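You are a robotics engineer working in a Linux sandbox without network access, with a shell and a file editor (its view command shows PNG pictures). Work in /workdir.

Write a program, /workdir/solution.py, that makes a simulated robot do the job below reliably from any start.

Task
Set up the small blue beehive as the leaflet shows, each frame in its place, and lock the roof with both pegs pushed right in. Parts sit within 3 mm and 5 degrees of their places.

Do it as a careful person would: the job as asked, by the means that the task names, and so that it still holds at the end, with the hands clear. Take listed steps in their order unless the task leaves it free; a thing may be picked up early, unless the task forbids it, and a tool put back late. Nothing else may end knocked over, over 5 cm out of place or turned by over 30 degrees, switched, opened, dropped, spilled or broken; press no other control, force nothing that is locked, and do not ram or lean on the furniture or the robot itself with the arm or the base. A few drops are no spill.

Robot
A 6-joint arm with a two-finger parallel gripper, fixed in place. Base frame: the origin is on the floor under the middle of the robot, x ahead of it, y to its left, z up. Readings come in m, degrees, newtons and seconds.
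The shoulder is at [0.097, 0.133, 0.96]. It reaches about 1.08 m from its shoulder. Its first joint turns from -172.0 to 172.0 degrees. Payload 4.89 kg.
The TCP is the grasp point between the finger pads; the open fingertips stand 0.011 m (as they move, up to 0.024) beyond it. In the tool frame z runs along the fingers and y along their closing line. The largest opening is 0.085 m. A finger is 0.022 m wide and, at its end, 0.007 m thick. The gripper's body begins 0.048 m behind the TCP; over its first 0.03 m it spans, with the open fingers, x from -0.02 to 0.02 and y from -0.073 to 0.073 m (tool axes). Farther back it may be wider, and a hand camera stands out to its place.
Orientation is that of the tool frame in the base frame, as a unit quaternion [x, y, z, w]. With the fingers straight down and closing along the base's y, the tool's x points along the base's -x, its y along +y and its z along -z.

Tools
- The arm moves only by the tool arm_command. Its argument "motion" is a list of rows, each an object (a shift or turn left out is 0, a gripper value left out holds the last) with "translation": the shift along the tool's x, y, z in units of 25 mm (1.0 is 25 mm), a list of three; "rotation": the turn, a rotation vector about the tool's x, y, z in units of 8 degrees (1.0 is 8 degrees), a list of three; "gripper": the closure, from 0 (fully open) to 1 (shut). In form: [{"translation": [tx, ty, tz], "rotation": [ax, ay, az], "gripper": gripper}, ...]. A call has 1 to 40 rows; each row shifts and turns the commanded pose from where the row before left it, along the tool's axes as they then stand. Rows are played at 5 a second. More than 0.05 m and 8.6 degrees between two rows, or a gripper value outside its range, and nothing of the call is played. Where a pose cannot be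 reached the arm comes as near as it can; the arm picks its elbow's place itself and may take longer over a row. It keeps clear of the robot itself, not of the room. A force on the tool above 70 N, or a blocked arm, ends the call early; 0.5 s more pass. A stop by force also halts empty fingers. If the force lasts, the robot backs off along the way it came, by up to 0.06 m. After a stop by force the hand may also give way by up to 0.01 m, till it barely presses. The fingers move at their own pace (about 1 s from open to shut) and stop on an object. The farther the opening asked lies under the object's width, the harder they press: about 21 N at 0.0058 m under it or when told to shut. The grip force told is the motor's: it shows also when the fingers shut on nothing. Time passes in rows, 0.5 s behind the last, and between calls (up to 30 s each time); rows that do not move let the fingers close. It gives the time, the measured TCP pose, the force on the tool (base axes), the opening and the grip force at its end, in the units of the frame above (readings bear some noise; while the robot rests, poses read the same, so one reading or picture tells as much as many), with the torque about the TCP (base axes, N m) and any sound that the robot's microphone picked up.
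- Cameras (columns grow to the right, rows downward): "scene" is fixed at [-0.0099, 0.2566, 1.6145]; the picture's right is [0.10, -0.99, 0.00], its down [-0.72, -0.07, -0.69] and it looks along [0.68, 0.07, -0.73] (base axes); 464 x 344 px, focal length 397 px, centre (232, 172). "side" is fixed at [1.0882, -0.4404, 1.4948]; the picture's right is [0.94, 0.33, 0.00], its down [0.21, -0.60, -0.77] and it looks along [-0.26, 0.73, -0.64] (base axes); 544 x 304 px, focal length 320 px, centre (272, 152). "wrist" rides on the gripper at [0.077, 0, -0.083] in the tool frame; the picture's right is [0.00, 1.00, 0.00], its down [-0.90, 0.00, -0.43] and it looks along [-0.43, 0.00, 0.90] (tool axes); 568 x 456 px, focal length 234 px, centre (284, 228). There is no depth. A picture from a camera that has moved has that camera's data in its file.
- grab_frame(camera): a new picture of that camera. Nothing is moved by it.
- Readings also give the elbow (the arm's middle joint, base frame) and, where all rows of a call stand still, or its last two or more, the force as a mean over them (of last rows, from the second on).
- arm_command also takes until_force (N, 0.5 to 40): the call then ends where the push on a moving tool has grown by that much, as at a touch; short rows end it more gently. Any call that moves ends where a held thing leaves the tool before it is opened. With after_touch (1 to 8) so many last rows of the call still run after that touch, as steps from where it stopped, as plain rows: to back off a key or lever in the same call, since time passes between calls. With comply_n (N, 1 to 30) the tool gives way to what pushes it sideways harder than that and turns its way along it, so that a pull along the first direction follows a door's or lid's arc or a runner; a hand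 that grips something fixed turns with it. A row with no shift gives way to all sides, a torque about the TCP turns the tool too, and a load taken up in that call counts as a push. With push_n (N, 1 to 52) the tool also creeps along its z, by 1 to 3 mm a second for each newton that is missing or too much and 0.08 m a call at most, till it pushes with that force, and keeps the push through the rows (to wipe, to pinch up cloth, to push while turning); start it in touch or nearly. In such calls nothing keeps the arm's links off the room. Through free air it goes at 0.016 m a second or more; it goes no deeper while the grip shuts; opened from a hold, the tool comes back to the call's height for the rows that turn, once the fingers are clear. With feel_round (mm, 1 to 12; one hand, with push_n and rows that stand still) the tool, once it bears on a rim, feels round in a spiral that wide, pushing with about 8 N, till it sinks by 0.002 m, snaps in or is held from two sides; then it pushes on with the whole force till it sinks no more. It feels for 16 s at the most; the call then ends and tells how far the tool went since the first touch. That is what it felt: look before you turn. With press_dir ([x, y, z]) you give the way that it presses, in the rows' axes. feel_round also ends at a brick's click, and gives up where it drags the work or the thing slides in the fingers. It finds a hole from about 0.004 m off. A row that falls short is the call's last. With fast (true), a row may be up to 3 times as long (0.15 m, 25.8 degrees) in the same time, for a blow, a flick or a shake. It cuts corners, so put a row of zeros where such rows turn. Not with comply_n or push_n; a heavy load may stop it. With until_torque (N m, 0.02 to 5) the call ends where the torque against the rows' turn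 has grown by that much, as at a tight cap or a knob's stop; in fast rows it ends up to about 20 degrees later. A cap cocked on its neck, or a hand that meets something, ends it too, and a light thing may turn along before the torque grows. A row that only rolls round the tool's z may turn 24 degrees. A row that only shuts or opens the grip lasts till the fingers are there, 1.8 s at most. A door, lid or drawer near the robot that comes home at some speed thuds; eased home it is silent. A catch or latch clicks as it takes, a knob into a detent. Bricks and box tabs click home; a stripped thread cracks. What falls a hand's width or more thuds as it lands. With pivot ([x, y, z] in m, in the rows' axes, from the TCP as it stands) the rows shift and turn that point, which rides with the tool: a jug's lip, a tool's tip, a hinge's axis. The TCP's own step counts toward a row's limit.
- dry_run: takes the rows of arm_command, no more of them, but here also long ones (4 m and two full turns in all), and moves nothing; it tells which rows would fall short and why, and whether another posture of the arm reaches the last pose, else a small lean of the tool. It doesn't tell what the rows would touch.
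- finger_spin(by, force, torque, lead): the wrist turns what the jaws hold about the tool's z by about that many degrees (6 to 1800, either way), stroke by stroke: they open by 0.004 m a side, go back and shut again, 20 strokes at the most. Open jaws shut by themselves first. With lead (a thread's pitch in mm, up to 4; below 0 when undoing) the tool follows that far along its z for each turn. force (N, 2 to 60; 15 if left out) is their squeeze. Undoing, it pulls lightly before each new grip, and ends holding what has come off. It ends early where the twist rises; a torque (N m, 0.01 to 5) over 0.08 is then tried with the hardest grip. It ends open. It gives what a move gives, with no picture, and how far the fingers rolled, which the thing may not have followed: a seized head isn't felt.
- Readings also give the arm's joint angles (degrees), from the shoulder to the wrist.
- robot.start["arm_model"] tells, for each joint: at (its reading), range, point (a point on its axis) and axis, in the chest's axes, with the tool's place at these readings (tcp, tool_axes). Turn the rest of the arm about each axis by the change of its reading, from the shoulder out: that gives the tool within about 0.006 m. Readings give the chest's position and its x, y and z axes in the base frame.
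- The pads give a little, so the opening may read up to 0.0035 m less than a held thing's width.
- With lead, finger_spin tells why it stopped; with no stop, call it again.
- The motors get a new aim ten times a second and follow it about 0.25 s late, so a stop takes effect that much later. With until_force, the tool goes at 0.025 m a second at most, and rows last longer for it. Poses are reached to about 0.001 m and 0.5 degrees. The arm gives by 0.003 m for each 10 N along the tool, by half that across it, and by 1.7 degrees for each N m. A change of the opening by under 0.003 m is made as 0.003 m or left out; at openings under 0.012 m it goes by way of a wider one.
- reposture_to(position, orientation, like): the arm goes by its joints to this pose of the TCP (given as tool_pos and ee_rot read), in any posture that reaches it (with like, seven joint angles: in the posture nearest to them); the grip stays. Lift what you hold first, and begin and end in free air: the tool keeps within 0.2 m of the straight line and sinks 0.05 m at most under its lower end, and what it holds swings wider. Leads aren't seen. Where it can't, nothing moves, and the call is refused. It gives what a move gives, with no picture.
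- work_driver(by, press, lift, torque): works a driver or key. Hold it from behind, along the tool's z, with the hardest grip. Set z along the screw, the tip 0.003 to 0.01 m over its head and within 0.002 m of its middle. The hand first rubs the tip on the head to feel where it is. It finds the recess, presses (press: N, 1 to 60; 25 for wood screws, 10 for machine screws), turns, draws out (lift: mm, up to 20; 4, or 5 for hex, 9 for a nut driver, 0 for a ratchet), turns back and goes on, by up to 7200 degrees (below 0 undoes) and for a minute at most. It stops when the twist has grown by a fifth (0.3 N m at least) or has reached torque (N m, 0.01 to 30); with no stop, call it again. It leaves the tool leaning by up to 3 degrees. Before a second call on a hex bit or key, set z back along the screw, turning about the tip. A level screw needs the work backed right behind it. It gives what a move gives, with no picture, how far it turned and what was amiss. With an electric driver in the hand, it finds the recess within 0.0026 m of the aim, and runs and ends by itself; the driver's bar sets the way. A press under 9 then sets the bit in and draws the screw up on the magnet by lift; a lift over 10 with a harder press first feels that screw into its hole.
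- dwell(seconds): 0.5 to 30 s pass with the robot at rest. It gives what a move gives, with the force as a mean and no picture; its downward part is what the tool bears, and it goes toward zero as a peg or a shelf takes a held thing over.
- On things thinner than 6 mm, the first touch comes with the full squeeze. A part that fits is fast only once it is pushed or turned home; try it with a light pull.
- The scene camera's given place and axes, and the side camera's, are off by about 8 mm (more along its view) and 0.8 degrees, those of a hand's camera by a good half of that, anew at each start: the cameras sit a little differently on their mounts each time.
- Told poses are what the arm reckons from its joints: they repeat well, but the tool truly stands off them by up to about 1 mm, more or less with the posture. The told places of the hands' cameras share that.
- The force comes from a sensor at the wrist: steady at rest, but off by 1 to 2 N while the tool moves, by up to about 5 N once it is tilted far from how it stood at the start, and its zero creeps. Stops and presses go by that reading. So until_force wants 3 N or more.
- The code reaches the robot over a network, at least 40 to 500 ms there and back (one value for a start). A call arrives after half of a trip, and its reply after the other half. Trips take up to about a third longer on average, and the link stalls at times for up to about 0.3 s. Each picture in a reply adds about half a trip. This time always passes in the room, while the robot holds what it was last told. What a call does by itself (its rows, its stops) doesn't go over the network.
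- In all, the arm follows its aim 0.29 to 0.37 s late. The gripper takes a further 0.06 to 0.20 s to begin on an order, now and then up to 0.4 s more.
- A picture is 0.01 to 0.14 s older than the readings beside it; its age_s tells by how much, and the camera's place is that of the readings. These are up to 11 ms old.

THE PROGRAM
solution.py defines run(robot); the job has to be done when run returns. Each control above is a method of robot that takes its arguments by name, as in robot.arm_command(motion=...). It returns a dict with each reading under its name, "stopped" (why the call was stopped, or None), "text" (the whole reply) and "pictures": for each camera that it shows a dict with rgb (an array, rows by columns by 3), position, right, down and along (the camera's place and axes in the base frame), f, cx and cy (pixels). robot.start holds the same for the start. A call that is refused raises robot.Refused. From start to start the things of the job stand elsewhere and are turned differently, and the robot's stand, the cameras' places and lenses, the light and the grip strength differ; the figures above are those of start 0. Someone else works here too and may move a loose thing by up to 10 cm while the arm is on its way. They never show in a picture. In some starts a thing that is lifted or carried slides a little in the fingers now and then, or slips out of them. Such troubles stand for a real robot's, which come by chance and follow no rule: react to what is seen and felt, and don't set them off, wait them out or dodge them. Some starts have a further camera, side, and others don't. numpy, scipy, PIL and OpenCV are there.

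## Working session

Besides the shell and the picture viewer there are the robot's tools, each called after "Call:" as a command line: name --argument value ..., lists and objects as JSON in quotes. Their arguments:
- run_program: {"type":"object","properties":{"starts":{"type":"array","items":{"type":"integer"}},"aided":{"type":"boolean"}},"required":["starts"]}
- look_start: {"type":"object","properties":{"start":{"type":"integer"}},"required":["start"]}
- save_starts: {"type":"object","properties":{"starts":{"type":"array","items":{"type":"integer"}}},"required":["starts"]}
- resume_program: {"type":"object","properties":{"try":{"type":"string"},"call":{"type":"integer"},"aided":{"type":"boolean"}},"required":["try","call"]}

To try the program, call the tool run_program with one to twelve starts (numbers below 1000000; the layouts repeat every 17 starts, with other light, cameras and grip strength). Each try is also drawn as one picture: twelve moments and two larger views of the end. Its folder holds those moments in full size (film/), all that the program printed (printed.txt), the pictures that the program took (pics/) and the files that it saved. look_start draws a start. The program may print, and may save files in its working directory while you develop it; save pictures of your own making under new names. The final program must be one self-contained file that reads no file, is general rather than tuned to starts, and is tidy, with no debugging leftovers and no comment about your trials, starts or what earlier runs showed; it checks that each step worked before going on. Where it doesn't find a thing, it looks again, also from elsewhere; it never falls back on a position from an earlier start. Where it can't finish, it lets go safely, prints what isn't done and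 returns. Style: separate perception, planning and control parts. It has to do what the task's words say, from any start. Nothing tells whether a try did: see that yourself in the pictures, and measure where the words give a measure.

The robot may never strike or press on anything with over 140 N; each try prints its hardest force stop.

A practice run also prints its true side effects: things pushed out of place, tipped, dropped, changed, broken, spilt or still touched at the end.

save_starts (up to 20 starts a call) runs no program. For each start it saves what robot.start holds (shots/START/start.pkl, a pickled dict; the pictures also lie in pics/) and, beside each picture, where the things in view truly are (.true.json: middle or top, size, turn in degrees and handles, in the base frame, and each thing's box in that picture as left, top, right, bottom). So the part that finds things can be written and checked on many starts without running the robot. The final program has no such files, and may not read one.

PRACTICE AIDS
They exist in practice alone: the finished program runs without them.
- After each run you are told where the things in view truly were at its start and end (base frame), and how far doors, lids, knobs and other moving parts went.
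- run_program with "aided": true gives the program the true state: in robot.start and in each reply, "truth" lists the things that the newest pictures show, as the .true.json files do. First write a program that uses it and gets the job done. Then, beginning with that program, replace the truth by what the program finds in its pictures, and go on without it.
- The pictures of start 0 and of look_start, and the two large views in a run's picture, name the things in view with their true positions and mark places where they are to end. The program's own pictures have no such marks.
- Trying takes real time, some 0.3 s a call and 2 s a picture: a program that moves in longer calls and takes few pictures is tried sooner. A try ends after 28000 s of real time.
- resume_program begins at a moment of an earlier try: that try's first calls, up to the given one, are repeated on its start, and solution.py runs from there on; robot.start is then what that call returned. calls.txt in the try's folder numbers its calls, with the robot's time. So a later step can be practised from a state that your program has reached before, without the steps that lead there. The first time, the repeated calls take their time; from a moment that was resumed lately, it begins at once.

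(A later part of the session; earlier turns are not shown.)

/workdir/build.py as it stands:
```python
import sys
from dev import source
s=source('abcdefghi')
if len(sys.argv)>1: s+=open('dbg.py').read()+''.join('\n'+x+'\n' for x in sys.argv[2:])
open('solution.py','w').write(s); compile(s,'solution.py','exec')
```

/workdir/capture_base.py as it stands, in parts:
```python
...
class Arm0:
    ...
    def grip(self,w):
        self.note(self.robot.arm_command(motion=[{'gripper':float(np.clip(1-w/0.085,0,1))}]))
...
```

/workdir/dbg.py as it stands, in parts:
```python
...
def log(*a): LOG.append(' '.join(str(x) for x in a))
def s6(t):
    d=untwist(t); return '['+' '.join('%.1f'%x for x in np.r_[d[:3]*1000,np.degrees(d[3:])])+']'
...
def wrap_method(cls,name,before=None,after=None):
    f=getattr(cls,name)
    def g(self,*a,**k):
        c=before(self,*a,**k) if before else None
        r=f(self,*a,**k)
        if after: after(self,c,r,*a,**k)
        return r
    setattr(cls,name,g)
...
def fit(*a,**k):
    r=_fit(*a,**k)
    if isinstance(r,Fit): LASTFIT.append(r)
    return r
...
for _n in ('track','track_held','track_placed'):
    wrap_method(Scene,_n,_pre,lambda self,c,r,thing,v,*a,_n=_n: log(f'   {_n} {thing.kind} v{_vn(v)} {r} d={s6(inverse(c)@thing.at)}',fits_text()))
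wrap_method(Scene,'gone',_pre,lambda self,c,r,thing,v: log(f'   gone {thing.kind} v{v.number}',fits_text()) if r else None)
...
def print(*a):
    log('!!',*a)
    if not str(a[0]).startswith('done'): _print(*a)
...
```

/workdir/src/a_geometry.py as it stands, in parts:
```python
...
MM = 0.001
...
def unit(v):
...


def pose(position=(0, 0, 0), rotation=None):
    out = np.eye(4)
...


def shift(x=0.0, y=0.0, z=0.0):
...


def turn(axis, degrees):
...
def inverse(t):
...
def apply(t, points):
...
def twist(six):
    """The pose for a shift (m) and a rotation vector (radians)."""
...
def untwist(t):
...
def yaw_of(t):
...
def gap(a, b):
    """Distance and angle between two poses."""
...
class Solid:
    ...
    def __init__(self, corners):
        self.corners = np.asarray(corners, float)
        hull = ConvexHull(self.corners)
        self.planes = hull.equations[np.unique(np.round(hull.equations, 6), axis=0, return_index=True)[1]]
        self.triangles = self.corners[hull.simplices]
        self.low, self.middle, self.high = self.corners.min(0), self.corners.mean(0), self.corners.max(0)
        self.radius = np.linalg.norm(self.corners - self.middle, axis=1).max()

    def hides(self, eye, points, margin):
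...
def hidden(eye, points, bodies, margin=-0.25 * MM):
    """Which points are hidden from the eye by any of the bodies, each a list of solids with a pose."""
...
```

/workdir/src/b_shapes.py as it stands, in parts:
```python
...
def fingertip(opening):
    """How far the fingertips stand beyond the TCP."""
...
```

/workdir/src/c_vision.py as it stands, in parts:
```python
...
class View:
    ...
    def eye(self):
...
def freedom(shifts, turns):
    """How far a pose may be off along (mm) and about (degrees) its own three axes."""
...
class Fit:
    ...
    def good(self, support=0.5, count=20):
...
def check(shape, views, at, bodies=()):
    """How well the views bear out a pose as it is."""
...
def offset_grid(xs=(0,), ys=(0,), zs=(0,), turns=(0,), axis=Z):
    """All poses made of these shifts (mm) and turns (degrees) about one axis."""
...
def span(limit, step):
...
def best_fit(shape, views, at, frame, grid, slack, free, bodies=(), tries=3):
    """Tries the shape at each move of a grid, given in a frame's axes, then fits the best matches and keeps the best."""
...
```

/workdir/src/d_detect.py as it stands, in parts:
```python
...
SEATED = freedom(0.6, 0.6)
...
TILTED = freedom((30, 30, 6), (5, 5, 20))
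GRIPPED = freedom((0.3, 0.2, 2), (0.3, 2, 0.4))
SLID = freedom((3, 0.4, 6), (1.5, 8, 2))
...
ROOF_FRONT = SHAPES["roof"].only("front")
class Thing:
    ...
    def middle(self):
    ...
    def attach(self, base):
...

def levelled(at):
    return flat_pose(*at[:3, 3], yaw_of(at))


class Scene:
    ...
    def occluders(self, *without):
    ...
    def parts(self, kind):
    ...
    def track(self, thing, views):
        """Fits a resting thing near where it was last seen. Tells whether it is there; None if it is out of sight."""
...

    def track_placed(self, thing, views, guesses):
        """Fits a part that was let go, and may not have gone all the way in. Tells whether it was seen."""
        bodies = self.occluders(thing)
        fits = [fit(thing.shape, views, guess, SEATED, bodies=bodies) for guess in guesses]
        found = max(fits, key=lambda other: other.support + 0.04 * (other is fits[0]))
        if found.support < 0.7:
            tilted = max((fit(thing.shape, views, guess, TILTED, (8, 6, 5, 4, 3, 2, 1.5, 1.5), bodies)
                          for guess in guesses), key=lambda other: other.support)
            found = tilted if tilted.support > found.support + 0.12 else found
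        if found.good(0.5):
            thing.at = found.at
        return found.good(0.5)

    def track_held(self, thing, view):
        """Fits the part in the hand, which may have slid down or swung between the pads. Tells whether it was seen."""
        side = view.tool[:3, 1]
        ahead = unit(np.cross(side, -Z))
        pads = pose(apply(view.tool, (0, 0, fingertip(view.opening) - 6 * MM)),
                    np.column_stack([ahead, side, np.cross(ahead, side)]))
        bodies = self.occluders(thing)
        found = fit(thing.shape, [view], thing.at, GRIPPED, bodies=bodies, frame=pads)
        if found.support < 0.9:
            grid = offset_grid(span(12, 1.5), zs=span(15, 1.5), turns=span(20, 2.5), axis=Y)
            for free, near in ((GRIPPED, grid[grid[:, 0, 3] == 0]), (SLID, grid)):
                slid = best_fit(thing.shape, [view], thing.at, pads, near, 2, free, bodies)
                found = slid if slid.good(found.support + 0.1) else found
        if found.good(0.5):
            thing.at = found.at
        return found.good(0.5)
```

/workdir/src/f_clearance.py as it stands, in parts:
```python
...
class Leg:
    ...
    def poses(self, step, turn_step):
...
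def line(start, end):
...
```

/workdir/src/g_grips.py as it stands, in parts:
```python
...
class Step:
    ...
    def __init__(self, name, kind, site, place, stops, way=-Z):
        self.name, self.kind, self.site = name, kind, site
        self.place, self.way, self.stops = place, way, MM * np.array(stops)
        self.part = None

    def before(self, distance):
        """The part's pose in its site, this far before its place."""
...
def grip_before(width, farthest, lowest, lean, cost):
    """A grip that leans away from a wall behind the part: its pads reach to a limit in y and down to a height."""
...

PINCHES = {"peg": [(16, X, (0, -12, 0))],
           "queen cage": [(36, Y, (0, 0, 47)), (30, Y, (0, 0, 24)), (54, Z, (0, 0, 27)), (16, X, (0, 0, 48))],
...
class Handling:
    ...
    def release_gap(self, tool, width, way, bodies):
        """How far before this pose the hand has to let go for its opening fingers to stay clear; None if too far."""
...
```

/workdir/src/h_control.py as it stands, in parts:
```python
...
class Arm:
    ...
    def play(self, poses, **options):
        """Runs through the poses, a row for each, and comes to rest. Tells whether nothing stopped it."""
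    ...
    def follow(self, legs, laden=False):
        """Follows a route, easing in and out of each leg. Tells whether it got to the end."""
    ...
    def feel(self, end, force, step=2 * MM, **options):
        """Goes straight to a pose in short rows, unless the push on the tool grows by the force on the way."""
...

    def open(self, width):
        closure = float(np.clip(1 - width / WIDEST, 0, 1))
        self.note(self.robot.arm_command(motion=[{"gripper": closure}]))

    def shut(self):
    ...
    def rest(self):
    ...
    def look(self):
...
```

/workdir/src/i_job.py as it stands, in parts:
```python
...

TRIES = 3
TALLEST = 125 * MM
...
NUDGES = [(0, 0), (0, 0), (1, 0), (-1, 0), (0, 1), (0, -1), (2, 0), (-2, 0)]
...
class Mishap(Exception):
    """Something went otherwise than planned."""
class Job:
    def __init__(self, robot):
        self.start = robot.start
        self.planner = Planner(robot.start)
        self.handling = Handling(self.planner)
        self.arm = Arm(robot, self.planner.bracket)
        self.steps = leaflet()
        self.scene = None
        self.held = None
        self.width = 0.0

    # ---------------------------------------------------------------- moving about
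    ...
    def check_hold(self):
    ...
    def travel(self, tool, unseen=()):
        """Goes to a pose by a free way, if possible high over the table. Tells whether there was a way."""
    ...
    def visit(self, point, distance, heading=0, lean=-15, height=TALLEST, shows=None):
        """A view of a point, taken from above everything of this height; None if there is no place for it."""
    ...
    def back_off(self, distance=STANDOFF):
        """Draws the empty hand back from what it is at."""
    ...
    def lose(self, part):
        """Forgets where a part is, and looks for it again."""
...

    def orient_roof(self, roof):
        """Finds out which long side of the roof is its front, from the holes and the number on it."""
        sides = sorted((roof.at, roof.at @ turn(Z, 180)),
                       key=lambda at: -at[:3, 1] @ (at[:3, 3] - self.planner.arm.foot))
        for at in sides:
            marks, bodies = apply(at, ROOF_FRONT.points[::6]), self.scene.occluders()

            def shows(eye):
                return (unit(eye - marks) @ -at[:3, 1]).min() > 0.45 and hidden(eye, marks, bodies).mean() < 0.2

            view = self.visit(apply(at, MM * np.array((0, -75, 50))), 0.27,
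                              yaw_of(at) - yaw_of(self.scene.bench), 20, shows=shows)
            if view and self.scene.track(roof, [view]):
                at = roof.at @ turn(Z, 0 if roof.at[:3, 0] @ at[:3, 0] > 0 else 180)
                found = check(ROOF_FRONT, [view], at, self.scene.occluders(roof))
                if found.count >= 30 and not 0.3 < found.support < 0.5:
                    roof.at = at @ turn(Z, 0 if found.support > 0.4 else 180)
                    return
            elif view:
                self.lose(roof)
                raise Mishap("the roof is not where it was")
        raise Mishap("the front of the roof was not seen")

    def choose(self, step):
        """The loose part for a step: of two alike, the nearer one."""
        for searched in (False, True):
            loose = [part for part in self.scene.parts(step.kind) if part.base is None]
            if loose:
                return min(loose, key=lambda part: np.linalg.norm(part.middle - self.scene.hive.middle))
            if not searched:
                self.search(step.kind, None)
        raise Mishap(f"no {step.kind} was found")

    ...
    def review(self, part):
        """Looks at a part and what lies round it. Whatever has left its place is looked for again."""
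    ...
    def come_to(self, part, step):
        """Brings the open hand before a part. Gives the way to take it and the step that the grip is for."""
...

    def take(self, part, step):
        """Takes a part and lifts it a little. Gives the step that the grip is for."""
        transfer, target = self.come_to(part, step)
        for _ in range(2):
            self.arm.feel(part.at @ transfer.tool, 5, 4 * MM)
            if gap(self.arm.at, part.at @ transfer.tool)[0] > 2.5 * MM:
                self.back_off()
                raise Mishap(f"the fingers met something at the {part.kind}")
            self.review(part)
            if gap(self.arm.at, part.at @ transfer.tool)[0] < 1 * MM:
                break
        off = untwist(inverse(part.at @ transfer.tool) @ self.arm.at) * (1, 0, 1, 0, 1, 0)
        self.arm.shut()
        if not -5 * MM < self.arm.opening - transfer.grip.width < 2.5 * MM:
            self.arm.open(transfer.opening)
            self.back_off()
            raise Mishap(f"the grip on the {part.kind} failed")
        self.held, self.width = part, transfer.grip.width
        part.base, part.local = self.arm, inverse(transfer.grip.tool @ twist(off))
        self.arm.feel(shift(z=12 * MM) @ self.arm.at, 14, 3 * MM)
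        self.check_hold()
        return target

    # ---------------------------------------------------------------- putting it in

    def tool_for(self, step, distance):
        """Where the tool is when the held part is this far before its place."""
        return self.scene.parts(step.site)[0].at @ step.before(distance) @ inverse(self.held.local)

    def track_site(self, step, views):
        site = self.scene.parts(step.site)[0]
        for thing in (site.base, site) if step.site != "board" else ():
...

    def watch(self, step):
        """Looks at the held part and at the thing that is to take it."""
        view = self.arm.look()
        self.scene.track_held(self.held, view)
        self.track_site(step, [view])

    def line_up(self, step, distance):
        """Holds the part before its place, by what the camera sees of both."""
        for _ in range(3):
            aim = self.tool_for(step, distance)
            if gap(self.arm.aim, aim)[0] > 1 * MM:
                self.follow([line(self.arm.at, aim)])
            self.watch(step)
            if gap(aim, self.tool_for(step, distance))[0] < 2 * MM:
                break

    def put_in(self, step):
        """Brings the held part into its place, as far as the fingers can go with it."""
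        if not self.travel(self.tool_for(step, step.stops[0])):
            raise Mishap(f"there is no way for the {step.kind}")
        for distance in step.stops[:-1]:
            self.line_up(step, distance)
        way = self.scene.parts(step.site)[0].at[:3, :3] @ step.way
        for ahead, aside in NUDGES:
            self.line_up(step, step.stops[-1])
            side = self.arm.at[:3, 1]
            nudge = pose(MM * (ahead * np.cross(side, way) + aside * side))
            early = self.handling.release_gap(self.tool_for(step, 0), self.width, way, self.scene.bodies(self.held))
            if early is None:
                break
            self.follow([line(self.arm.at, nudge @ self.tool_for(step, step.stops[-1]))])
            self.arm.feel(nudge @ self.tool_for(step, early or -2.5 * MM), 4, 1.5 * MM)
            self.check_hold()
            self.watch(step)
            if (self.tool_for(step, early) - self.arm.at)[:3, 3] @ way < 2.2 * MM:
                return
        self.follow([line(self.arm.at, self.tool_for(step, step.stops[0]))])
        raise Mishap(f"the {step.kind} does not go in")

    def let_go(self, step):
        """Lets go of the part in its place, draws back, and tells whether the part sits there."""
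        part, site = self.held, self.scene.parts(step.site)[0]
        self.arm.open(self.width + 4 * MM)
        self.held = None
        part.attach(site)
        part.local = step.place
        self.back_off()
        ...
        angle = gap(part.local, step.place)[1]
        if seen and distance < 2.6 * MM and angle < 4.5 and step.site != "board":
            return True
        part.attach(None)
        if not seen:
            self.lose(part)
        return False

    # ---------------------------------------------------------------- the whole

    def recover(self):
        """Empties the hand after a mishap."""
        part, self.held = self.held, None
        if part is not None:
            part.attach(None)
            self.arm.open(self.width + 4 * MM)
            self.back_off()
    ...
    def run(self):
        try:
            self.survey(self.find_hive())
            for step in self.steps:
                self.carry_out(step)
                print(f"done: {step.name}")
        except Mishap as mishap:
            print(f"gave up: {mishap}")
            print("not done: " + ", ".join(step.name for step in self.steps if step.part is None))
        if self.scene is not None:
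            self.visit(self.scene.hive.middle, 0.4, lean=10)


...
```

```bash
cd /workdir && python - <<'E'
def sub(f,a,b):
    s=open(f).read(); assert s.count(a)>=1,(f,a); open(f,'w').write(s.replace(a,b))
def between(f,a,b,new):
    s=open(f).read(); i=s.index(a); j=len(s) if b is None else s.index(b,i); open(f,'w').write(s[:i]+new+s[j:])
D='src/d_detect.py'
sub(D,'GRIPPED = freedom((0.3, 0.2, 2), (0.3, 2, 0.4))','FIRM = freedom((0.25, 0.15, 0.25), (0.1, 0.25, 0.15))\nSAGGED = freedom((0.4, 0.2, 4), (0.3, 4, 0.4))')
between(D,'    def track_placed',None,'''    def track_placed(self, thing, views, guesses):
        """Fits a part that was let go, and may not have gone all the way in. Tells whether it was seen."""
        bodies = self.occluders(thing)
        found = fit(thing.shape, views, guesses[0], SEATED, bodies=bodies)
        if found.support < 0.9:
            other = max((fit(thing.shape, views, guess, TILTED, (8, 6, 5, 4, 3, 2, 1.5, 1.5), bodies)
                         for guess in guesses), key=lambda other: other.support)
            found = other if other.support > found.support + 0.12 else found
        if found.good(0.55):
            thing.at = found.at
        return found.good(0.55)

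    def track_held(self, thing, view, gripped):
        """Fits the part in the hand, given its pose there so far. Gives that pose, or a new one if it has slid."""
        side = view.tool[:3, 1]
        ahead = unit(np.cross(side, -Z))
        pads = pose(apply(view.tool, (0, 0, fingertip(view.opening) - 6 * MM)),
                    np.column_stack([ahead, side, np.cross(ahead, side)]))
        at, bodies = view.tool @ gripped, self.occluders(thing)
        firm = found = fit(thing.shape, [view], at, FIRM, bodies=bodies, frame=pads)
        if apart(thing.shape, at, firm.at) > 1.2 * MM:
            found = fit(thing.shape, [view], at, SAGGED, (6, 4, 3, 2, 1.5, 1.5), bodies, pads)
        if found.support < 0.75:
            grid = offset_grid(span(12, 1.5), zs=span(15, 1.5), turns=span(20, 2.5), axis=Y)
            for free, near in ((SAGGED, grid[grid[:, 0, 3] == 0]), (SLID, grid)):
                slid = best_fit(thing.shape, [view], at, pads, near, 2, free, bodies)
                found = slid if slid.good(found.support + 0.15) else found
        if not found.good(0.5):
            return gripped
        thing.at = found.at
        return gripped if found is firm else thing.local
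''')
sub(D,'''def levelled(at):''','''def apart(shape, one, other):
    """How far a part moves at most between two poses."""
    return np.linalg.norm(apply(one, shape.corners) - apply(other, shape.corners), axis=1).max()


def levelled(at):''')
G='src/g_grips.py'
sub(G,'''        self.part = None
''','''        self.rest = place @ shift(0, -1 * MM, -1 * MM) @ turn(X, 7) if kind == "peg" else place
        self.part = None
''')
sub(G,'''PINCHES = {''','''PEG_PUSH = grip_before(0, -24, -9.3, 25, 0)
PINCHES = {''')
C='src/h_control.py'
sub(C,'''    def open(self, width):''','''    def trim(self, end, axis):
        """Poses are reached to a millimetre only: asks for neighbouring ones until the tool is true along an axis."""
        for _ in range(3):
            miss = (end - self.at)[:3, 3]
            if abs(miss @ axis) > 0.38 * MM:
                most = np.argmax(miss * axis * np.sign(miss @ axis))
                self.play([pose(MM * np.sign(miss[most]) * np.eye(3)[most]) @ self.aim])

    def open(self, width):''')
J='src/i_job.py'
sub(J,'        self.width = 0.0\n','        self.width, self.gripped = 0.0, None\n')
between(J,'    def orient_roof','    def choose','''    def inspect(self, point):
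        """Views of a point from three sides."""
        views = [self.visit(point, 0.21, heading, lean) for heading, lean in ((0, 20), (70, 5), (-70, 5))]
        return [view for view in views if view]

    def view_side(self, at, least):
        """A view of the side of the roof that is the front for this pose of it, if there is one so square on."""
        marks, bodies = apply(at, ROOF_FRONT.points[::3]), self.scene.occluders()

        def shows(eye):
            return np.mean((unit(eye - marks) @ -at[:3, 1]) * ~hidden(eye, marks, bodies)) > least

        return self.visit(apply(at, MM * np.array((0, -75, 40))), 0.27, yaw_of(at) - yaw_of(self.scene.bench), 20,
                          shows=shows)

    def orient_roof(self, roof):
        """Finds out which long side of the roof is its front, from the holes and the number on it."""
        for least, angle in itertools.product((0.55, 0.4, 0.25), (0, 180)):
            view = self.view_side(roof.at @ turn(Z, angle), least)
            if view is None:
                continue
            if not self.scene.track(roof, [view]):
                self.lose(roof)
                raise Mishap("the roof is not where it was")
            found = check(ROOF_FRONT, [view], roof.at @ turn(Z, angle), self.scene.occluders(roof))
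            if found.count >= 30 and not 0.3 < found.support < 0.5:
                roof.at = roof.at @ turn(Z, angle if found.support > 0.4 else angle + 180)
                return

''')
between(J,'    def take(self','    # ---------------------------------------------------------------- putting','''    def take(self, part, step):
        """Takes a part and lifts it a little. Gives the step that the grip is for."""
        transfer, target = self.come_to(part, step)
        for _ in range(2):
            aim = part.at @ transfer.tool
            self.arm.feel(aim, 5, 4 * MM)
            if gap(self.arm.at, aim)[0] > 2.5 * MM:
                self.back_off()
                raise Mishap(f"the fingers met something at the {part.kind}")
            self.review(part)
            if gap(aim, part.at @ transfer.tool)[0] > 3 * MM:
                self.back_off()
                raise Mishap(f"the {part.kind} is not quite where it was")
            if gap(self.arm.at, part.at @ transfer.tool)[0] < 1.2 * MM:
                break
        off = untwist(inverse(part.at @ transfer.tool) @ self.arm.at) * (1, 0, 1, 0, 1, 0)
        self.arm.shut()
        if not -5 * MM < self.arm.opening - transfer.grip.width < 2.5 * MM:
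            self.arm.open(transfer.opening)
            self.back_off()
            raise Mishap(f"the grip on the {part.kind} failed")
        self.held, self.width = part, transfer.grip.width
        part.base, part.local = self.arm, inverse(transfer.grip.tool @ twist(off))
        self.gripped = part.local
        self.arm.feel(shift(z=12 * MM) @ self.arm.at, 14, 3 * MM)
        self.check_hold()
        return target

''')
between(J,'    def watch','    # ---------------------------------------------------------------- the whole','''    def line_up(self, step, distance):
        """Holds the part before its place, by what the camera sees of both."""
        for _ in range(3):
            aim = self.tool_for(step, distance)
            if gap(self.arm.aim, aim)[0] > 1 * MM:
                self.follow([line(self.arm.at, aim)])
            view = self.arm.look()
            self.gripped = self.scene.track_held(self.held, view, self.gripped)
            self.track_site(step, [view])
            if gap(aim, self.tool_for(step, distance))[0] < 2 * MM:
                break

    def put_in(self, step):
        """Brings the held part into its place, as far as the fingers can go with it."""
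        if not self.travel(self.tool_for(step, step.stops[0])):
            raise Mishap(f"there is no way for the {step.kind}")
        for distance in step.stops[:-1]:
            self.line_up(step, distance)
        way = self.scene.parts(step.site)[0].at[:3, :3] @ step.way
        for ahead, aside in NUDGES:
            self.line_up(step, step.stops[-1])
            side = self.arm.at[:3, 1]
            nudge = pose(MM * (ahead * np.cross(side, way) + aside * side))
            early = self.handling.release_gap(self.tool_for(step, 0), self.width, way, self.scene.bodies(self.held))
            if early is None:
                break
            self.follow([line(self.arm.at, nudge @ self.tool_for(step, step.stops[-1]))])
            self.arm.feel(nudge @ self.tool_for(step, early or -2.5 * MM), 4, 1.5 * MM)
            self.check_hold()
            if (self.tool_for(step, early) - self.arm.at)[:3, 3] @ way < 2.2 * MM:
                if early:
                    self.arm.trim(self.tool_for(step, early), side)
                return
        self.follow([line(self.arm.at, self.tool_for(step, step.stops[0]))])
        raise Mishap(f"the {step.kind} does not go in")

    def sits(self, part, step, views):
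        """Whether the views show the part in its place; None if they do not show it."""
        site = self.scene.parts(step.site)[0]
        self.track_site(step, views)
        if not self.scene.track_placed(part, views, [site.at @ pose(-MM * short * step.way) @ step.rest
                                                     for short in (0, 5, 10, 16)]):
            return None
        off = apply(part.local, part.shape.middle) - apply(step.rest, part.shape.middle)
        if part.kind == "peg":
            return np.linalg.norm(off * (1, 0.3, 1)) < 3 * MM
        return np.linalg.norm(off) < 2.5 * MM and np.degrees(np.arccos(part.local[:3, 2] @ step.rest[:3, 2])) < 4

    def let_go(self, step):
        """Lets go of the part in its place, draws back, and tells whether the part sits there."""
        part = self.held
        self.arm.open(self.width + 4 * MM)
        self.held = None
        part.attach(self.scene.parts(step.site)[0])
        part.local = step.rest
        self.back_off()
        views = [self.arm.look()]
        if part.kind == "roof":
            views += filter(None, [self.view_side(part.at, 0.4)])
        sits = self.sits(part, step, views)
        if not sits:
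            views += self.inspect(apply(part.at, part.shape.top))
            sits = self.sits(part, step, views)
        if part.kind == "roof" and sits and check(ROOF_FRONT, views, part.at).support < 0.3:
            part.at, sits = part.at @ turn(Z, 180), False
        if sits and step.site != "board":
            return True
        part.attach(None)
        if sits is None:
            self.lose(part)
        return False

    def push_home(self, step):
        """Pushes a peg right in with the shut fingers. Tells whether it is in, by touch and by sight."""
        roof = self.scene.parts("roof")[0]
        self.arm.shut()

        def tool(distance):
            return roof.at @ step.before(distance) @ PEG_PUSH.tool

        if not self.travel(tool(25 * MM)):
            raise Mishap("there is no way to the peg")
        self.track_site(step, [self.arm.look()])
        self.arm.feel(tool(-3 * MM), 3.5, 1.5 * MM)
        short = (tool(0) - self.arm.at)[:3, 3] @ roof.at[:3, 1]
        self.follow([line(self.arm.at, tool(25 * MM))])
        return short < 1.5 * MM

''')
sub(J,'''                print(f"done: {step.name}")
''','''                print(f"done: {step.name}")
            for step in self.steps[-2:]:
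                print("done: push", any(self.push_home(step) for _ in range(3)))
''')
sub(J,'TRIES = 3','TRIES = 4')
sub('src/a_geometry.py','''        self.radius = np.linalg.norm(self.corners - self.middle, axis=1).max()
        return self''','''        self.top = np.array([*self.middle[:2], self.corners[:, 2].max()])
        self.radius = np.linalg.norm(self.corners - self.middle, axis=1).max()
        return self''')
sub('dbg.py','''{r} d={s6(inverse(c)@thing.at)}''','''{r if not isinstance(r,np.ndarray) else "firm" if r is a[0] else "SLID "+s6(inverse(a[0])@r)} d={s6(inverse(c)@thing.at)}''')
sub('dbg.py','''wrap_method(Arm,'shut\'''','''wrap_method(Arm,'trim',after=lambda self,c,r,end,axis: log(f'   #{self.robot.n} trim left={s6(inverse(self.at)@end)}'))
wrap_method(Arm,'shut\'''')
E
python build.py d && python g1.py | grep -c NONE
```

```text
0
```

Call:
run_program --starts '[0,1,2,3,4,5,6,9,10,11,16,7]' --aided true

```text
start 0: the program ran to its end; ended at 643 s after 286 calls; force stops 0; side effects: none; picture: runs/014_start0/film.png
truly, at the start (base frame, m): red-marked honey frame middle [0.501, 0.623, 0.806], turned -45.0 degrees; pale wax frame middle [0.599, 0.525, 0.806], turned -45.0 degrees; pale wax frame middle [0.469, 0.656, 0.806], turned -45.0 degrees; red-marked honey frame middle [0.566, 0.558, 0.806], turned -45.0 degrees; frame feeder middle [0.534, 0.591, 0.806], turned -45.0 degrees; entrance gate middle [0.819, 0.065, 0.778], turned -45.0 degrees; crown board middle [0.414, 0.463, 0.766], turned -45.0 degrees; queen cage middle [1.015, 0.016, 0.747], turned 150.0 degrees; cork bung middle [0.79, 0.028, 0.763], turned 105.0 degrees; hive roof middle [0.914, 0.248, 0.811], turned 51.0 degrees; roof peg middle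 [0.62, 0.25, 0.76], turned -121.0 degrees; roof peg middle [0.651, 0.18, 0.76], turned 79.0 degrees
truly, at the end (base frame, m): red-marked honey frame middle [0.733, 0.349, 0.819], turned -45.0 degrees; pale wax frame middle [0.682, 0.4, 0.819], turned -45.0 degrees; pale wax frame middle [0.707, 0.375, 0.819], turned -45.0 degrees; red-marked honey frame middle [0.656, 0.426, 0.819], turned -45.0 degrees; frame feeder middle [0.758, 0.324, 0.819], turned -45.0 degrees; entrance gate middle [0.656, 0.324, 0.79], turned -45.0 degrees; crown board middle [0.708, 0.375, 0.877], turned -45.0 degrees; queen cage middle [0.695, 0.388, 0.861], turned 135.0 degrees; cork bung middle [0.759, 0.324, 0.876], turned 115.0 degrees; hive roof middle [0.708, 0.377, 0.886], turned -45.0 degrees; roof peg middle [0.615, 0.36, 0.837], turned -45.0 degrees; roof peg middle [0.692, 0.283, 0.837], turned -45.0 degrees; hive body middle [0.695, 0.363, 0.81], turned -45.0 degrees; hive board middle [0.668, 0.336, 0.791], turned -45.0 degrees
steps done 12 real 549s cpu 41s

start 1: the program ran to its end; ended at 714 s after 306 calls; force stops 0; side effects: none; picture: runs/014_start1/film.png
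truly, at the start (base frame, m): red-marked honey frame middle [0.466, 0.729, 0.806], turned -45.0 degrees; pale wax frame middle [0.563, 0.632, 0.806], turned -45.0 degrees; pale wax frame middle [0.433, 0.762, 0.806], turned -45.0 degrees; red-marked honey frame middle [0.531, 0.664, 0.806], turned -45.0 degrees; frame feeder middle [0.498, 0.697, 0.806], turned -45.0 degrees; entrance gate middle [0.783, 0.171, 0.778], turned -45.0 degrees; crown board middle [0.303, 0.634, 0.766], turned -22.0 degrees; queen cage middle [0.899, 0.033, 0.747], turned 137.0 degrees; cork bung middle [0.74, 0.149, 0.763], turned -44.0 degrees; hive roof middle [0.923, 0.272, 0.811], turned 132.0 degrees; roof peg middle [0.628, 0.305, 0.76], turned 86.0 degrees; roof peg middle [0.745, 0.286, 0.76], turned 48.0 degrees
truly, at the end (base frame, m): red-marked honey frame middle [0.697, 0.455, 0.819], turned -45.0 degrees; pale wax frame middle [0.646, 0.506, 0.819], turned -45.0 degrees; pale wax frame middle [0.672, 0.48, 0.819], turned -45.0 degrees; red-marked honey frame middle [0.621, 0.531, 0.819], turned -45.0 degrees; frame feeder middle [0.723, 0.43, 0.819], turned -45.0 degrees; entrance gate middle [0.621, 0.431, 0.79], turned -45.0 degrees; crown board middle [0.672, 0.482, 0.877], turned -45.0 degrees; queen cage middle [0.66, 0.494, 0.861], turned 135.0 degrees; cork bung middle [0.723, 0.431, 0.876], turned -16.0 degrees; hive roof middle [0.671, 0.482, 0.886], turned -45.0 degrees; roof peg middle [0.602, 0.322, 0.76], turned -92.0 degrees; roof peg middle [0.745, 0.286, 0.76], turned 48.0 degrees; hive body middle [0.66, 0.469, 0.81], turned -45.0 degrees; hive board middle [0.633, 0.442, 0.791], turned -45.0 degrees
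gave up: too many tries
not done: left peg in, right peg in
steps done 10 real 587s cpu 57s

start 2: the program ran to its end; ended at 616 s after 284 calls; force stops 0; side effects: none; picture: runs/014_start2/film.png
truly, at the start (base frame, m): red-marked honey frame middle [0.501, 0.623, 0.806], turned -45.0 degrees; pale wax frame middle [0.599, 0.525, 0.806], turned -45.0 degrees; pale wax frame middle [0.469, 0.655, 0.806], turned -45.0 degrees; red-marked honey frame middle [0.566, 0.558, 0.806], turned -45.0 degrees; frame feeder middle [0.534, 0.59, 0.806], turned -45.0 degrees; entrance gate middle [0.819, 0.065, 0.778], turned -45.0 degrees; crown board middle [0.328, 0.506, 0.766], turned -44.0 degrees; queen cage middle [0.909, 0.039, 0.779], turned -35.0 degrees; cork bung middle [0.774, 0.107, 0.763], turned 136.0 degrees; hive roof middle [0.911, 0.254, 0.811], turned -143.0 degrees; roof peg middle [0.628, 0.173, 0.76], turned 93.0 degrees; roof peg middle [0.739, 0.143, 0.76], turned 3.0 degrees; hive body middle [0.695, 0.363, 0.81], turned -45.0 degrees; hive board middle [0.668, 0.336, 0.791], turned -45.0 degrees
truly, at the end (base frame, m): red-marked honey frame middle [0.733, 0.35, 0.819], turned -45.0 degrees; pale wax frame middle [0.682, 0.4, 0.819], turned -45.0 degrees; pale wax frame middle [0.708, 0.375, 0.819], turned -45.0 degrees; red-marked honey frame middle [0.657, 0.426, 0.819], turned -44.0 degrees; frame feeder middle [0.759, 0.324, 0.819], turned -45.0 degrees; entrance gate middle [0.657, 0.324, 0.79], turned -45.0 degrees; crown board middle [0.708, 0.375, 0.877], turned -45.0 degrees; queen cage middle [0.696, 0.388, 0.861], turned -45.0 degrees; cork bung middle [0.759, 0.325, 0.876], turned -172.0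 degrees; hive roof middle [0.707, 0.375, 0.886], turned -45.0 degrees; roof peg middle [0.643, 0.216, 0.76], turned -90.0 degrees; roof peg middle [0.739, 0.143, 0.76], turned 3.0 degrees; hive body middle [0.695, 0.363, 0.81], turned -45.0 degrees; hive board middle [0.668, 0.336, 0.791], turned -45.0 degrees
crown board on the hive: the crown board is not where it was
roof on the hive: the roof slipped out
left peg in: the hand cannot get at the peg
left peg in: the hand cannot get at the peg
gave up: too many tries
not done: left peg in, right peg in
steps done 10 real 550s cpu 55s

start 3: the program ran to its end; ended at 561 s after 271 calls; force stops 0; side effects: none; picture: runs/014_start3/film.png
truly, at the start (base frame, m): red-marked honey frame middle [0.36, 0.552, 0.806], turned -45.0 degrees; pale wax frame middle [0.457, 0.455, 0.806], turned -45.0 degrees; pale wax frame middle [0.327, 0.585, 0.806], turned -45.0 degrees; red-marked honey frame middle [0.425, 0.487, 0.806], turned -45.0 degrees; frame feeder middle [0.392, 0.52, 0.806], turned -45.0 degrees; entrance gate middle [0.677, -0.006, 0.778], turned -45.0 degrees; crown board middle [0.272, 0.392, 0.766], turned -45.0 degrees; queen cage middle [0.692, -0.125, 0.779], turned -104.0 degrees; cork bung middle [0.584, 0.01, 0.763], turned 77.0 degrees; hive roof middle [0.842, 0.156, 0.811], turned 88.0 degrees; roof peg middle [0.535, 0.142, 0.76], turned 29.0 degrees; roof peg middle [0.579, 0.063, 0.76], turned -45.0 degrees; hive body middle [0.554, 0.292, 0.81], turned -45.0 degrees; hive board middle [0.527, 0.265, 0.791], turned -45.0 degrees
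truly, at the end (base frame, m): red-marked honey frame middle [0.591, 0.279, 0.819], turned -45.0 degrees; pale wax frame middle [0.54, 0.33, 0.819], turned -45.0 degrees; pale wax frame middle [0.565, 0.304, 0.819], turned -45.0 degrees; red-marked honey frame middle [0.515, 0.355, 0.819], turned -45.0 degrees; frame feeder middle [0.616, 0.253, 0.819], turned -45.0 degrees; entrance gate middle [0.515, 0.253, 0.79], turned -45.0 degrees; crown board middle [0.566, 0.304, 0.877], turned -45.0 degrees; queen cage middle [0.553, 0.316, 0.861], turned -45.0 degrees; cork bung middle [0.616, 0.253, 0.876], turned 139.0 degrees; hive roof middle [0.567, 0.306, 0.886], turned -45.0 degrees; roof peg middle [0.475, 0.288, 0.837], turned -45.0 degrees; roof peg middle [0.551, 0.212, 0.837], turned -45.0 degrees; hive body middle [0.554, 0.292, 0.81], turned -45.0 degrees; hive board middle [0.527, 0.265, 0.791], turned -45.0 degrees
steps done 12 real 460s cpu 35s

start 4: the program ran to its end; ended at 263 s after 138 calls; force stops 0; side effects: none; picture: runs/014_start4/film.png
truly, at the start (base frame, m): red-marked honey frame middle [0.537, 0.658, 0.806], turned -45.0 degrees; pale wax frame middle [0.634, 0.561, 0.806], turned -45.0 degrees; pale wax frame middle [0.504, 0.691, 0.806], turned -45.0 degrees; red-marked honey frame middle [0.602, 0.593, 0.806], turned -45.0 degrees; frame feeder middle [0.569, 0.626, 0.806], turned -45.0 degrees; entrance gate middle [0.854, 0.1, 0.778], turned -45.0 degrees; crown board middle [0.449, 0.499, 0.766], turned -45.0 degrees; queen cage middle [0.957, 0.038, 0.779], turned -25.0 degrees; cork bung middle [0.851, 0.153, 0.763], turned 138.0 degrees; hive roof middle [0.957, 0.275, 0.811], turned 52.0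 degrees; roof peg middle [0.611, 0.222, 0.76], turned 126.0 degrees; roof peg middle [0.691, 0.206, 0.76], turned 57.0 degrees
truly, at the end (base frame, m): red-marked honey frame middle [0.537, 0.658, 0.806], turned -45.0 degrees; pale wax frame middle [0.634, 0.561, 0.806], turned -45.0 degrees; pale wax frame middle [0.504, 0.691, 0.806], turned -45.0 degrees; red-marked honey frame middle [0.602, 0.593, 0.806], turned -45.0 degrees; frame feeder middle [0.569, 0.626, 0.806], turned -45.0 degrees; entrance gate middle [0.784, 0.271, 0.776], turned -81.0 degrees; crown board middle [0.449, 0.499, 0.766], turned -45.0 degrees; queen cage middle [0.957, 0.038, 0.779], turned -25.0 degrees; cork bung middle [0.851, 0.153, 0.763], turned 138.0 degrees; hive roof middle [0.957, 0.275, 0.811], turned 52.0 degrees; roof peg middle [0.611, 0.222, 0.76], turned 126.0 degrees; roof peg middle [0.691, 0.206, 0.76], turned 57.0 degrees; hive body middle [0.731, 0.398, 0.81], turned -45.0 degrees; hive board middle [0.704, 0.371, 0.791], turned -45.0 degrees
gate in its guides: the gate slipped out
gate in its guides: the grip on the gate failed
gate in its guides: the grip on the gate failed
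gate in its guides: the hand cannot get at the gate
gave up: too many tries
not done: gate in its guides, honey frame in slot 1, honey frame in slot 4, wax frame in slot 2, wax frame in slot 3, feeder in slot 5, crown board on the hive, cork in the round hole, queen cage in the slot, roof on the hive, left peg in, right peg in
steps done 0 real 231s cpu 32s

start 5: the program ran to its end; ended at 656 s after 291 calls; force stops 0; side effects: none; picture: runs/014_start5/film.png
truly, at the start (base frame, m): red-marked honey frame middle [0.501, 0.623, 0.806], turned -45.0 degrees; pale wax frame middle [0.599, 0.525, 0.806], turned -45.0 degrees; pale wax frame middle [0.469, 0.655, 0.806], turned -45.0 degrees; red-marked honey frame middle [0.566, 0.558, 0.806], turned -45.0 degrees; frame feeder middle [0.534, 0.59, 0.806], turned -45.0 degrees; entrance gate middle [0.819, 0.065, 0.778], turned -45.0 degrees; crown board middle [0.416, 0.433, 0.766], turned 134.0 degrees; queen cage middle [0.796, -0.023, 0.779], turned -109.0 degrees; cork bung middle [0.856, 0.109, 0.763], turned -146.0 degrees; hive roof middle [0.942, 0.25, 0.811], turned -51.0 degrees; roof peg middle [0.681, 0.221, 0.76], turned -140.0 degrees; roof peg middle [0.764, 0.145, 0.76], turned -129.0 degrees
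truly, at the end (base frame, m): red-marked honey frame middle [0.733, 0.349, 0.819], turned -45.0 degrees; pale wax frame middle [0.681, 0.4, 0.819], turned -45.0 degrees; pale wax frame middle [0.707, 0.375, 0.819], turned -45.0 degrees; red-marked honey frame middle [0.656, 0.427, 0.819], turned -45.0 degrees; frame feeder middle [0.758, 0.324, 0.819], turned -45.0 degrees; entrance gate middle [0.657, 0.324, 0.79], turned -45.0 degrees; crown board middle [0.707, 0.374, 0.877], turned -45.0 degrees; queen cage middle [0.695, 0.387, 0.861], turned -46.0 degrees; cork bung middle [0.758, 0.324, 0.876], turned -103.0 degrees; hive roof middle [0.708, 0.375, 0.886], turned -45.0 degrees; roof peg middle [0.641, 0.216, 0.76], turned -90.0 degrees; roof peg middle [0.764, 0.145, 0.76], turned -130.0 degrees; hive body middle [0.695, 0.363, 0.81], turned -45.0 degrees; hive board middle [0.668, 0.336, 0.791], turned -45.0 degrees
left peg in: the hand cannot get at the peg
gave up: too many tries
not done: left peg in, right peg in
steps done 10 real 592s cpu 57s

start 6: the program ran to its end; ended at 657 s after 299 calls; force stops 0; side effects: none; picture: runs/014_start6/film.png
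truly, at the start (base frame, m): red-marked honey frame middle [0.431, 0.552, 0.806], turned -45.0 degrees; pale wax frame middle [0.528, 0.455, 0.806], turned -45.0 degrees; pale wax frame middle [0.398, 0.585, 0.806], turned -45.0 degrees; red-marked honey frame middle [0.496, 0.487, 0.806], turned -45.0 degrees; frame feeder middle [0.463, 0.52, 0.806], turned -45.0 degrees; entrance gate middle [0.748, -0.006, 0.778], turned -45.0 degrees; crown board middle [0.301, 0.385, 0.766], turned 135.0 degrees; queen cage middle [0.851, -0.053, 0.779], turned 77.0 degrees; cork bung middle [0.686, -0.045, 0.763], turned 93.0 degrees; hive roof middle [0.906, 0.135, 0.811], turned -168.0 degrees; roof peg middle [0.566, 0.08, 0.76], turned 94.0 degrees; roof peg middle [0.617, 0.029, 0.76], turned -122.0 degrees
truly, at the end (base frame, m): red-marked honey frame middle [0.662, 0.278, 0.819], turned -45.0 degrees; pale wax frame middle [0.611, 0.329, 0.819], turned -45.0 degrees; pale wax frame middle [0.636, 0.303, 0.819], turned -46.0 degrees; red-marked honey frame middle [0.586, 0.356, 0.819], turned -44.0 degrees; frame feeder middle [0.687, 0.253, 0.819], turned -45.0 degrees; entrance gate middle [0.586, 0.253, 0.79], turned -45.0 degrees; crown board middle [0.638, 0.305, 0.877], turned -45.0 degrees; queen cage middle [0.625, 0.318, 0.861], turned 134.0 degrees; cork bung middle [0.688, 0.254, 0.876], turned 130.0 degrees; hive roof middle [0.637, 0.306, 0.886], turned -45.0 degrees; roof peg middle [0.545, 0.289, 0.837], turned -45.0 degrees; roof peg middle [0.621, 0.213, 0.837], turned -45.0 degrees; hive body middle [0.625, 0.293, 0.81], turned -45.0 degrees; hive board middle [0.597, 0.265, 0.791], turned -45.0 degrees
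cork in the round hole: the cork is not where it was
steps done 12 real 550s cpu 38s

start 9: the program ran to its end; ended at 878 s after 437 calls; force stops 0; side effects: none; picture: runs/014_start9/film.png
truly, at the start (base frame, m): red-marked honey frame middle [0.501, 0.694, 0.806], turned -45.0 degrees; pale wax frame middle [0.599, 0.596, 0.806], turned -45.0 degrees; pale wax frame middle [0.469, 0.726, 0.806], turned -45.0 degrees; red-marked honey frame middle [0.566, 0.629, 0.806], turned -45.0 degrees; frame feeder middle [0.534, 0.661, 0.806], turned -45.0 degrees; entrance gate middle [0.819, 0.136, 0.778], turned -45.0 degrees; crown board middle [0.414, 0.534, 0.766], turned -45.0 degrees; queen cage middle [0.867, 0.026, 0.779], turned -17.0 degrees; cork bung middle [0.748, 0.132, 0.763], turned -1.0 degrees; hive roof middle [0.991, 0.277, 0.811], turned 8.0 degrees; roof peg middle [0.663, 0.256, 0.76], turned 83.0 degrees; roof peg middle [0.757, 0.259, 0.76], turned 138.0 degrees; hive body middle [0.695, 0.434, 0.81], turned -45.0 degrees
truly, at the end (base frame, m): red-marked honey frame middle [0.733, 0.421, 0.819], turned -45.0 degrees; pale wax frame middle [0.682, 0.471, 0.819], turned -45.0 degrees; pale wax frame middle [0.708, 0.446, 0.819], turned -45.0 degrees; red-marked honey frame middle [0.656, 0.497, 0.819], turned -45.0 degrees; frame feeder middle [0.757, 0.395, 0.819], turned -45.0 degrees; entrance gate middle [0.656, 0.394, 0.79], turned -45.0 degrees; crown board middle [0.708, 0.446, 0.877], turned -45.0 degrees; queen cage middle [0.695, 0.459, 0.861], turned -45.0 degrees; cork bung middle [0.759, 0.394, 0.876], turned 33.0 degrees; hive roof middle [0.909, 0.611, 0.799], turned -45.0 degrees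; roof peg middle [0.663, 0.256, 0.76], turned 83.0 degrees; roof peg middle [0.757, 0.259, 0.76], turned 138.0 degrees; hive body middle [0.695, 0.434, 0.81], turned -45.0 degrees; hive board middle [0.668, 0.407, 0.791], turned -45.0 degrees
roof on the hive: the roof does not go in
roof on the hive: no roof was found
roof on the hive: no roof was found
roof on the hive: no roof was found
gave up: too many tries
not done: roof on the hive, left peg in, right peg in
steps done 9 real 676s cpu 55s

start 10: the program ran to its end; ended at 591 s after 282 calls; force stops 0; side effects: none; picture: runs/014_start10/film.png
truly, at the start (base frame, m): red-marked honey frame middle [0.289, 0.623, 0.806], turned -45.0 degrees; pale wax frame middle [0.387, 0.525, 0.806], turned -45.0 degrees; pale wax frame middle [0.257, 0.656, 0.806], turned -45.0 degrees; red-marked honey frame middle [0.354, 0.558, 0.806], turned -45.0 degrees; frame feeder middle [0.322, 0.59, 0.806], turned -45.0 degrees; entrance gate middle [0.607, 0.065, 0.778], turned -45.0 degrees; crown board middle [0.201, 0.463, 0.766], turned -45.0 degrees; queen cage middle [0.719, 0.015, 0.779], turned -131.0 degrees; cork bung middle [0.617, 0.139, 0.763], turned -95.0 degrees; hive roof middle [0.752, 0.219, 0.811], turned -62.0 degrees; roof peg middle [0.459, 0.2, 0.76], turned -137.0 degrees; roof peg middle [0.552, 0.187, 0.76], turned 144.0 degrees; hive body middle [0.483, 0.363, 0.81], turned -45.0 degrees; hive board middle [0.456, 0.336, 0.791], turned -45.0 degrees
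truly, at the end (base frame, m): red-marked honey frame middle [0.521, 0.349, 0.819], turned -45.0 degrees; pale wax frame middle [0.469, 0.4, 0.819], turned -45.0 degrees; pale wax frame middle [0.496, 0.375, 0.819], turned -45.0 degrees; red-marked honey frame middle [0.444, 0.425, 0.819], turned -45.0 degrees; frame feeder middle [0.546, 0.324, 0.819], turned -45.0 degrees; entrance gate middle [0.444, 0.323, 0.79], turned -45.0 degrees; crown board middle [0.496, 0.376, 0.877], turned -45.0 degrees; queen cage middle [0.483, 0.389, 0.861], turned -45.0 degrees; cork bung middle [0.547, 0.324, 0.876], turned -53.0 degrees; hive roof middle [0.495, 0.376, 0.886], turned -46.0 degrees; roof peg middle [0.402, 0.36, 0.837], turned -46.0 degrees; roof peg middle [0.431, 0.217, 0.76], turned -90.0 degrees; hive body middle [0.483, 0.363, 0.81], turned -45.0 degrees; hive board middle [0.456, 0.336, 0.791], turned -45.0 degrees
right peg in: the hand cannot get at the peg
right peg in: the hand cannot get at the peg
gave up: too many tries
not done: right peg in
steps done 11 real 529s cpu 54s

start 11: the program ran to its end; ended at 853 s after 428 calls; force stops 0; side effects: none; picture: runs/014_start11/film.png
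truly, at the start (base frame, m): red-marked honey frame middle [0.431, 0.764, 0.806], turned -45.0 degrees; pale wax frame middle [0.528, 0.667, 0.806], turned -45.0 degrees; pale wax frame middle [0.398, 0.797, 0.806], turned -45.0 degrees; red-marked honey frame middle [0.496, 0.699, 0.806], turned -45.0 degrees; frame feeder middle [0.463, 0.732, 0.806], turned -45.0 degrees; entrance gate middle [0.748, 0.206, 0.778], turned -45.0 degrees; crown board middle [0.351, 0.634, 0.766], turned 138.0 degrees; queen cage middle [0.843, 0.059, 0.747], turned 129.0 degrees; cork bung middle [0.718, 0.141, 0.763], turned -148.0 degrees; hive roof middle [0.894, 0.361, 0.811], turned 137.0 degrees; roof peg middle [0.565, 0.332, 0.76], turned 10.0 degrees; roof peg middle [0.722, 0.362, 0.76], turned -14.0 degrees
truly, at the end (base frame, m): red-marked honey frame middle [0.661, 0.49, 0.819], turned -45.0 degrees; pale wax frame middle [0.612, 0.542, 0.819], turned -45.0 degrees; pale wax frame middle [0.636, 0.516, 0.819], turned -45.0 degrees; red-marked honey frame middle [0.585, 0.568, 0.819], turned -45.0 degrees; frame feeder middle [0.687, 0.466, 0.819], turned -45.0 degrees; entrance gate middle [0.586, 0.465, 0.79], turned -45.0 degrees; crown board middle [0.639, 0.511, 0.882], turned -39.0 degrees; queen cage middle [0.843, 0.059, 0.747], turned 129.0 degrees; cork bung middle [0.718, 0.141, 0.763], turned -148.0 degrees; hive roof middle [0.894, 0.361, 0.811], turned 137.0 degrees; roof peg middle [0.565, 0.332, 0.76], turned 10.0 degrees; roof peg middle [0.722, 0.362, 0.76], turned -14.0 degrees; hive body middle [0.625, 0.505, 0.81], turned -45.0 degrees; hive board middle [0.598, 0.477, 0.791], turned -45.0 degrees
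honey frame in slot 4: the honey frame does not go in
crown board on the hive: the crown board does not go in
crown board on the hive: no crown board was found
crown board on the hive: no crown board was found
crown board on the hive: no crown board was found
gave up: too many tries
not done: crown board on the hive, cork in the round hole, queen cage in the slot, roof on the hive, left peg in, right peg in
steps done 6 real 689s cpu 72s

start 16: the program ran to its end; ended at 657 s after 273 calls; force stops 0; side effects: none; picture: runs/014_start16/film.png
truly, at the start (base frame, m): red-marked honey frame middle [0.537, 0.588, 0.806], turned -45.0 degrees; pale wax frame middle [0.634, 0.49, 0.806], turned -45.0 degrees; pale wax frame middle [0.504, 0.62, 0.806], turned -45.0 degrees; red-marked honey frame middle [0.602, 0.523, 0.806], turned -45.0 degrees; frame feeder middle [0.569, 0.555, 0.806], turned -45.0 degrees; entrance gate middle [0.854, 0.03, 0.778], turned -45.0 degrees; crown board middle [0.449, 0.428, 0.766], turned -45.0 degrees; queen cage middle [0.888, -0.103, 0.779], turned -73.0 degrees; cork bung middle [0.779, 0.027, 0.763], turned -102.0 degrees; hive roof middle [0.989, 0.147, 0.811], turned 86.0 degrees; roof peg middle [0.67, 0.19, 0.76], turned 161.0 degrees; roof peg middle [0.73, 0.064, 0.76], turned -36.0 degrees
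truly, at the end (base frame, m): red-marked honey frame middle [0.768, 0.315, 0.819], turned -45.0 degrees; pale wax frame middle [0.717, 0.365, 0.819], turned -45.0 degrees; pale wax frame middle [0.743, 0.34, 0.819], turned -45.0 degrees; red-marked honey frame middle [0.69, 0.391, 0.819], turned -45.0 degrees; frame feeder middle [0.794, 0.289, 0.819], turned -45.0 degrees; entrance gate middle [0.692, 0.288, 0.79], turned -45.0 degrees; crown board middle [0.742, 0.339, 0.877], turned -45.0 degrees; queen cage middle [0.73, 0.353, 0.861], turned -45.0 degrees; cork bung middle [0.793, 0.289, 0.876], turned -52.0 degrees; hive roof middle [0.742, 0.338, 0.886], turned -45.0 degrees; roof peg middle [0.678, 0.18, 0.76], turned -90.0 degrees; roof peg middle [0.73, 0.064, 0.76], turned -36.0 degrees; hive body middle [0.731, 0.328, 0.81], turned -45.0 degrees; hive board middle [0.704, 0.301, 0.791], turned -45.0 degrees
left peg in: the hand cannot get at the peg
left peg in: the hand cannot get at the peg
gave up: too many tries
not done: left peg in, right peg in
steps done 10 real 525s cpu 49s

start 7: the program ran to its end; ended at 578 s after 282 calls; force stops 0; side effects: none; picture: runs/014_start7/film.png
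truly, at the start (base frame, m): red-marked honey frame middle [0.36, 0.694, 0.806], turned -45.0 degrees; pale wax frame middle [0.457, 0.596, 0.806], turned -45.0 degrees; pale wax frame middle [0.327, 0.726, 0.806], turned -45.0 degrees; red-marked honey frame middle [0.425, 0.629, 0.806], turned -45.0 degrees; frame feeder middle [0.392, 0.661, 0.806], turned -45.0 degrees; entrance gate middle [0.677, 0.136, 0.778], turned -45.0 degrees; crown board middle [0.189, 0.609, 0.766], turned -40.0 degrees; queen cage middle [0.655, 0.052, 0.779], turned 104.0 degrees; cork bung middle [0.622, 0.12, 0.763], turned 146.0 degrees; hive roof middle [0.852, 0.302, 0.811], turned 148.0 degrees; roof peg middle [0.547, 0.236, 0.76], turned -45.0 degrees; roof peg middle [0.595, 0.225, 0.76], turned -87.0 degrees; hive body middle [0.554, 0.434, 0.81], turned -45.0 degrees
truly, at the end (base frame, m): red-marked honey frame middle [0.591, 0.42, 0.819], turned -45.0 degrees; pale wax frame middle [0.54, 0.471, 0.819], turned -45.0 degrees; pale wax frame middle [0.566, 0.445, 0.819], turned -45.0 degrees; red-marked honey frame middle [0.515, 0.497, 0.819], turned -45.0 degrees; frame feeder middle [0.616, 0.394, 0.819], turned -45.0 degrees; entrance gate middle [0.515, 0.394, 0.79], turned -44.0 degrees; crown board middle [0.566, 0.445, 0.877], turned -45.0 degrees; queen cage middle [0.554, 0.457, 0.861], turned 136.0 degrees; cork bung middle [0.618, 0.394, 0.876], turned -166.0 degrees; hive roof middle [0.567, 0.446, 0.886], turned -45.0 degrees; roof peg middle [0.474, 0.429, 0.837], turned -45.0 degrees; roof peg middle [0.551, 0.353, 0.837], turned -45.0 degrees; hive body middle [0.554, 0.434, 0.81], turned -45.0 degrees; hive board middle [0.527, 0.407, 0.791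], turned -45.0 degrees
left peg in: the peg is not where it was
steps done 12 real 523s cpu 38s
```

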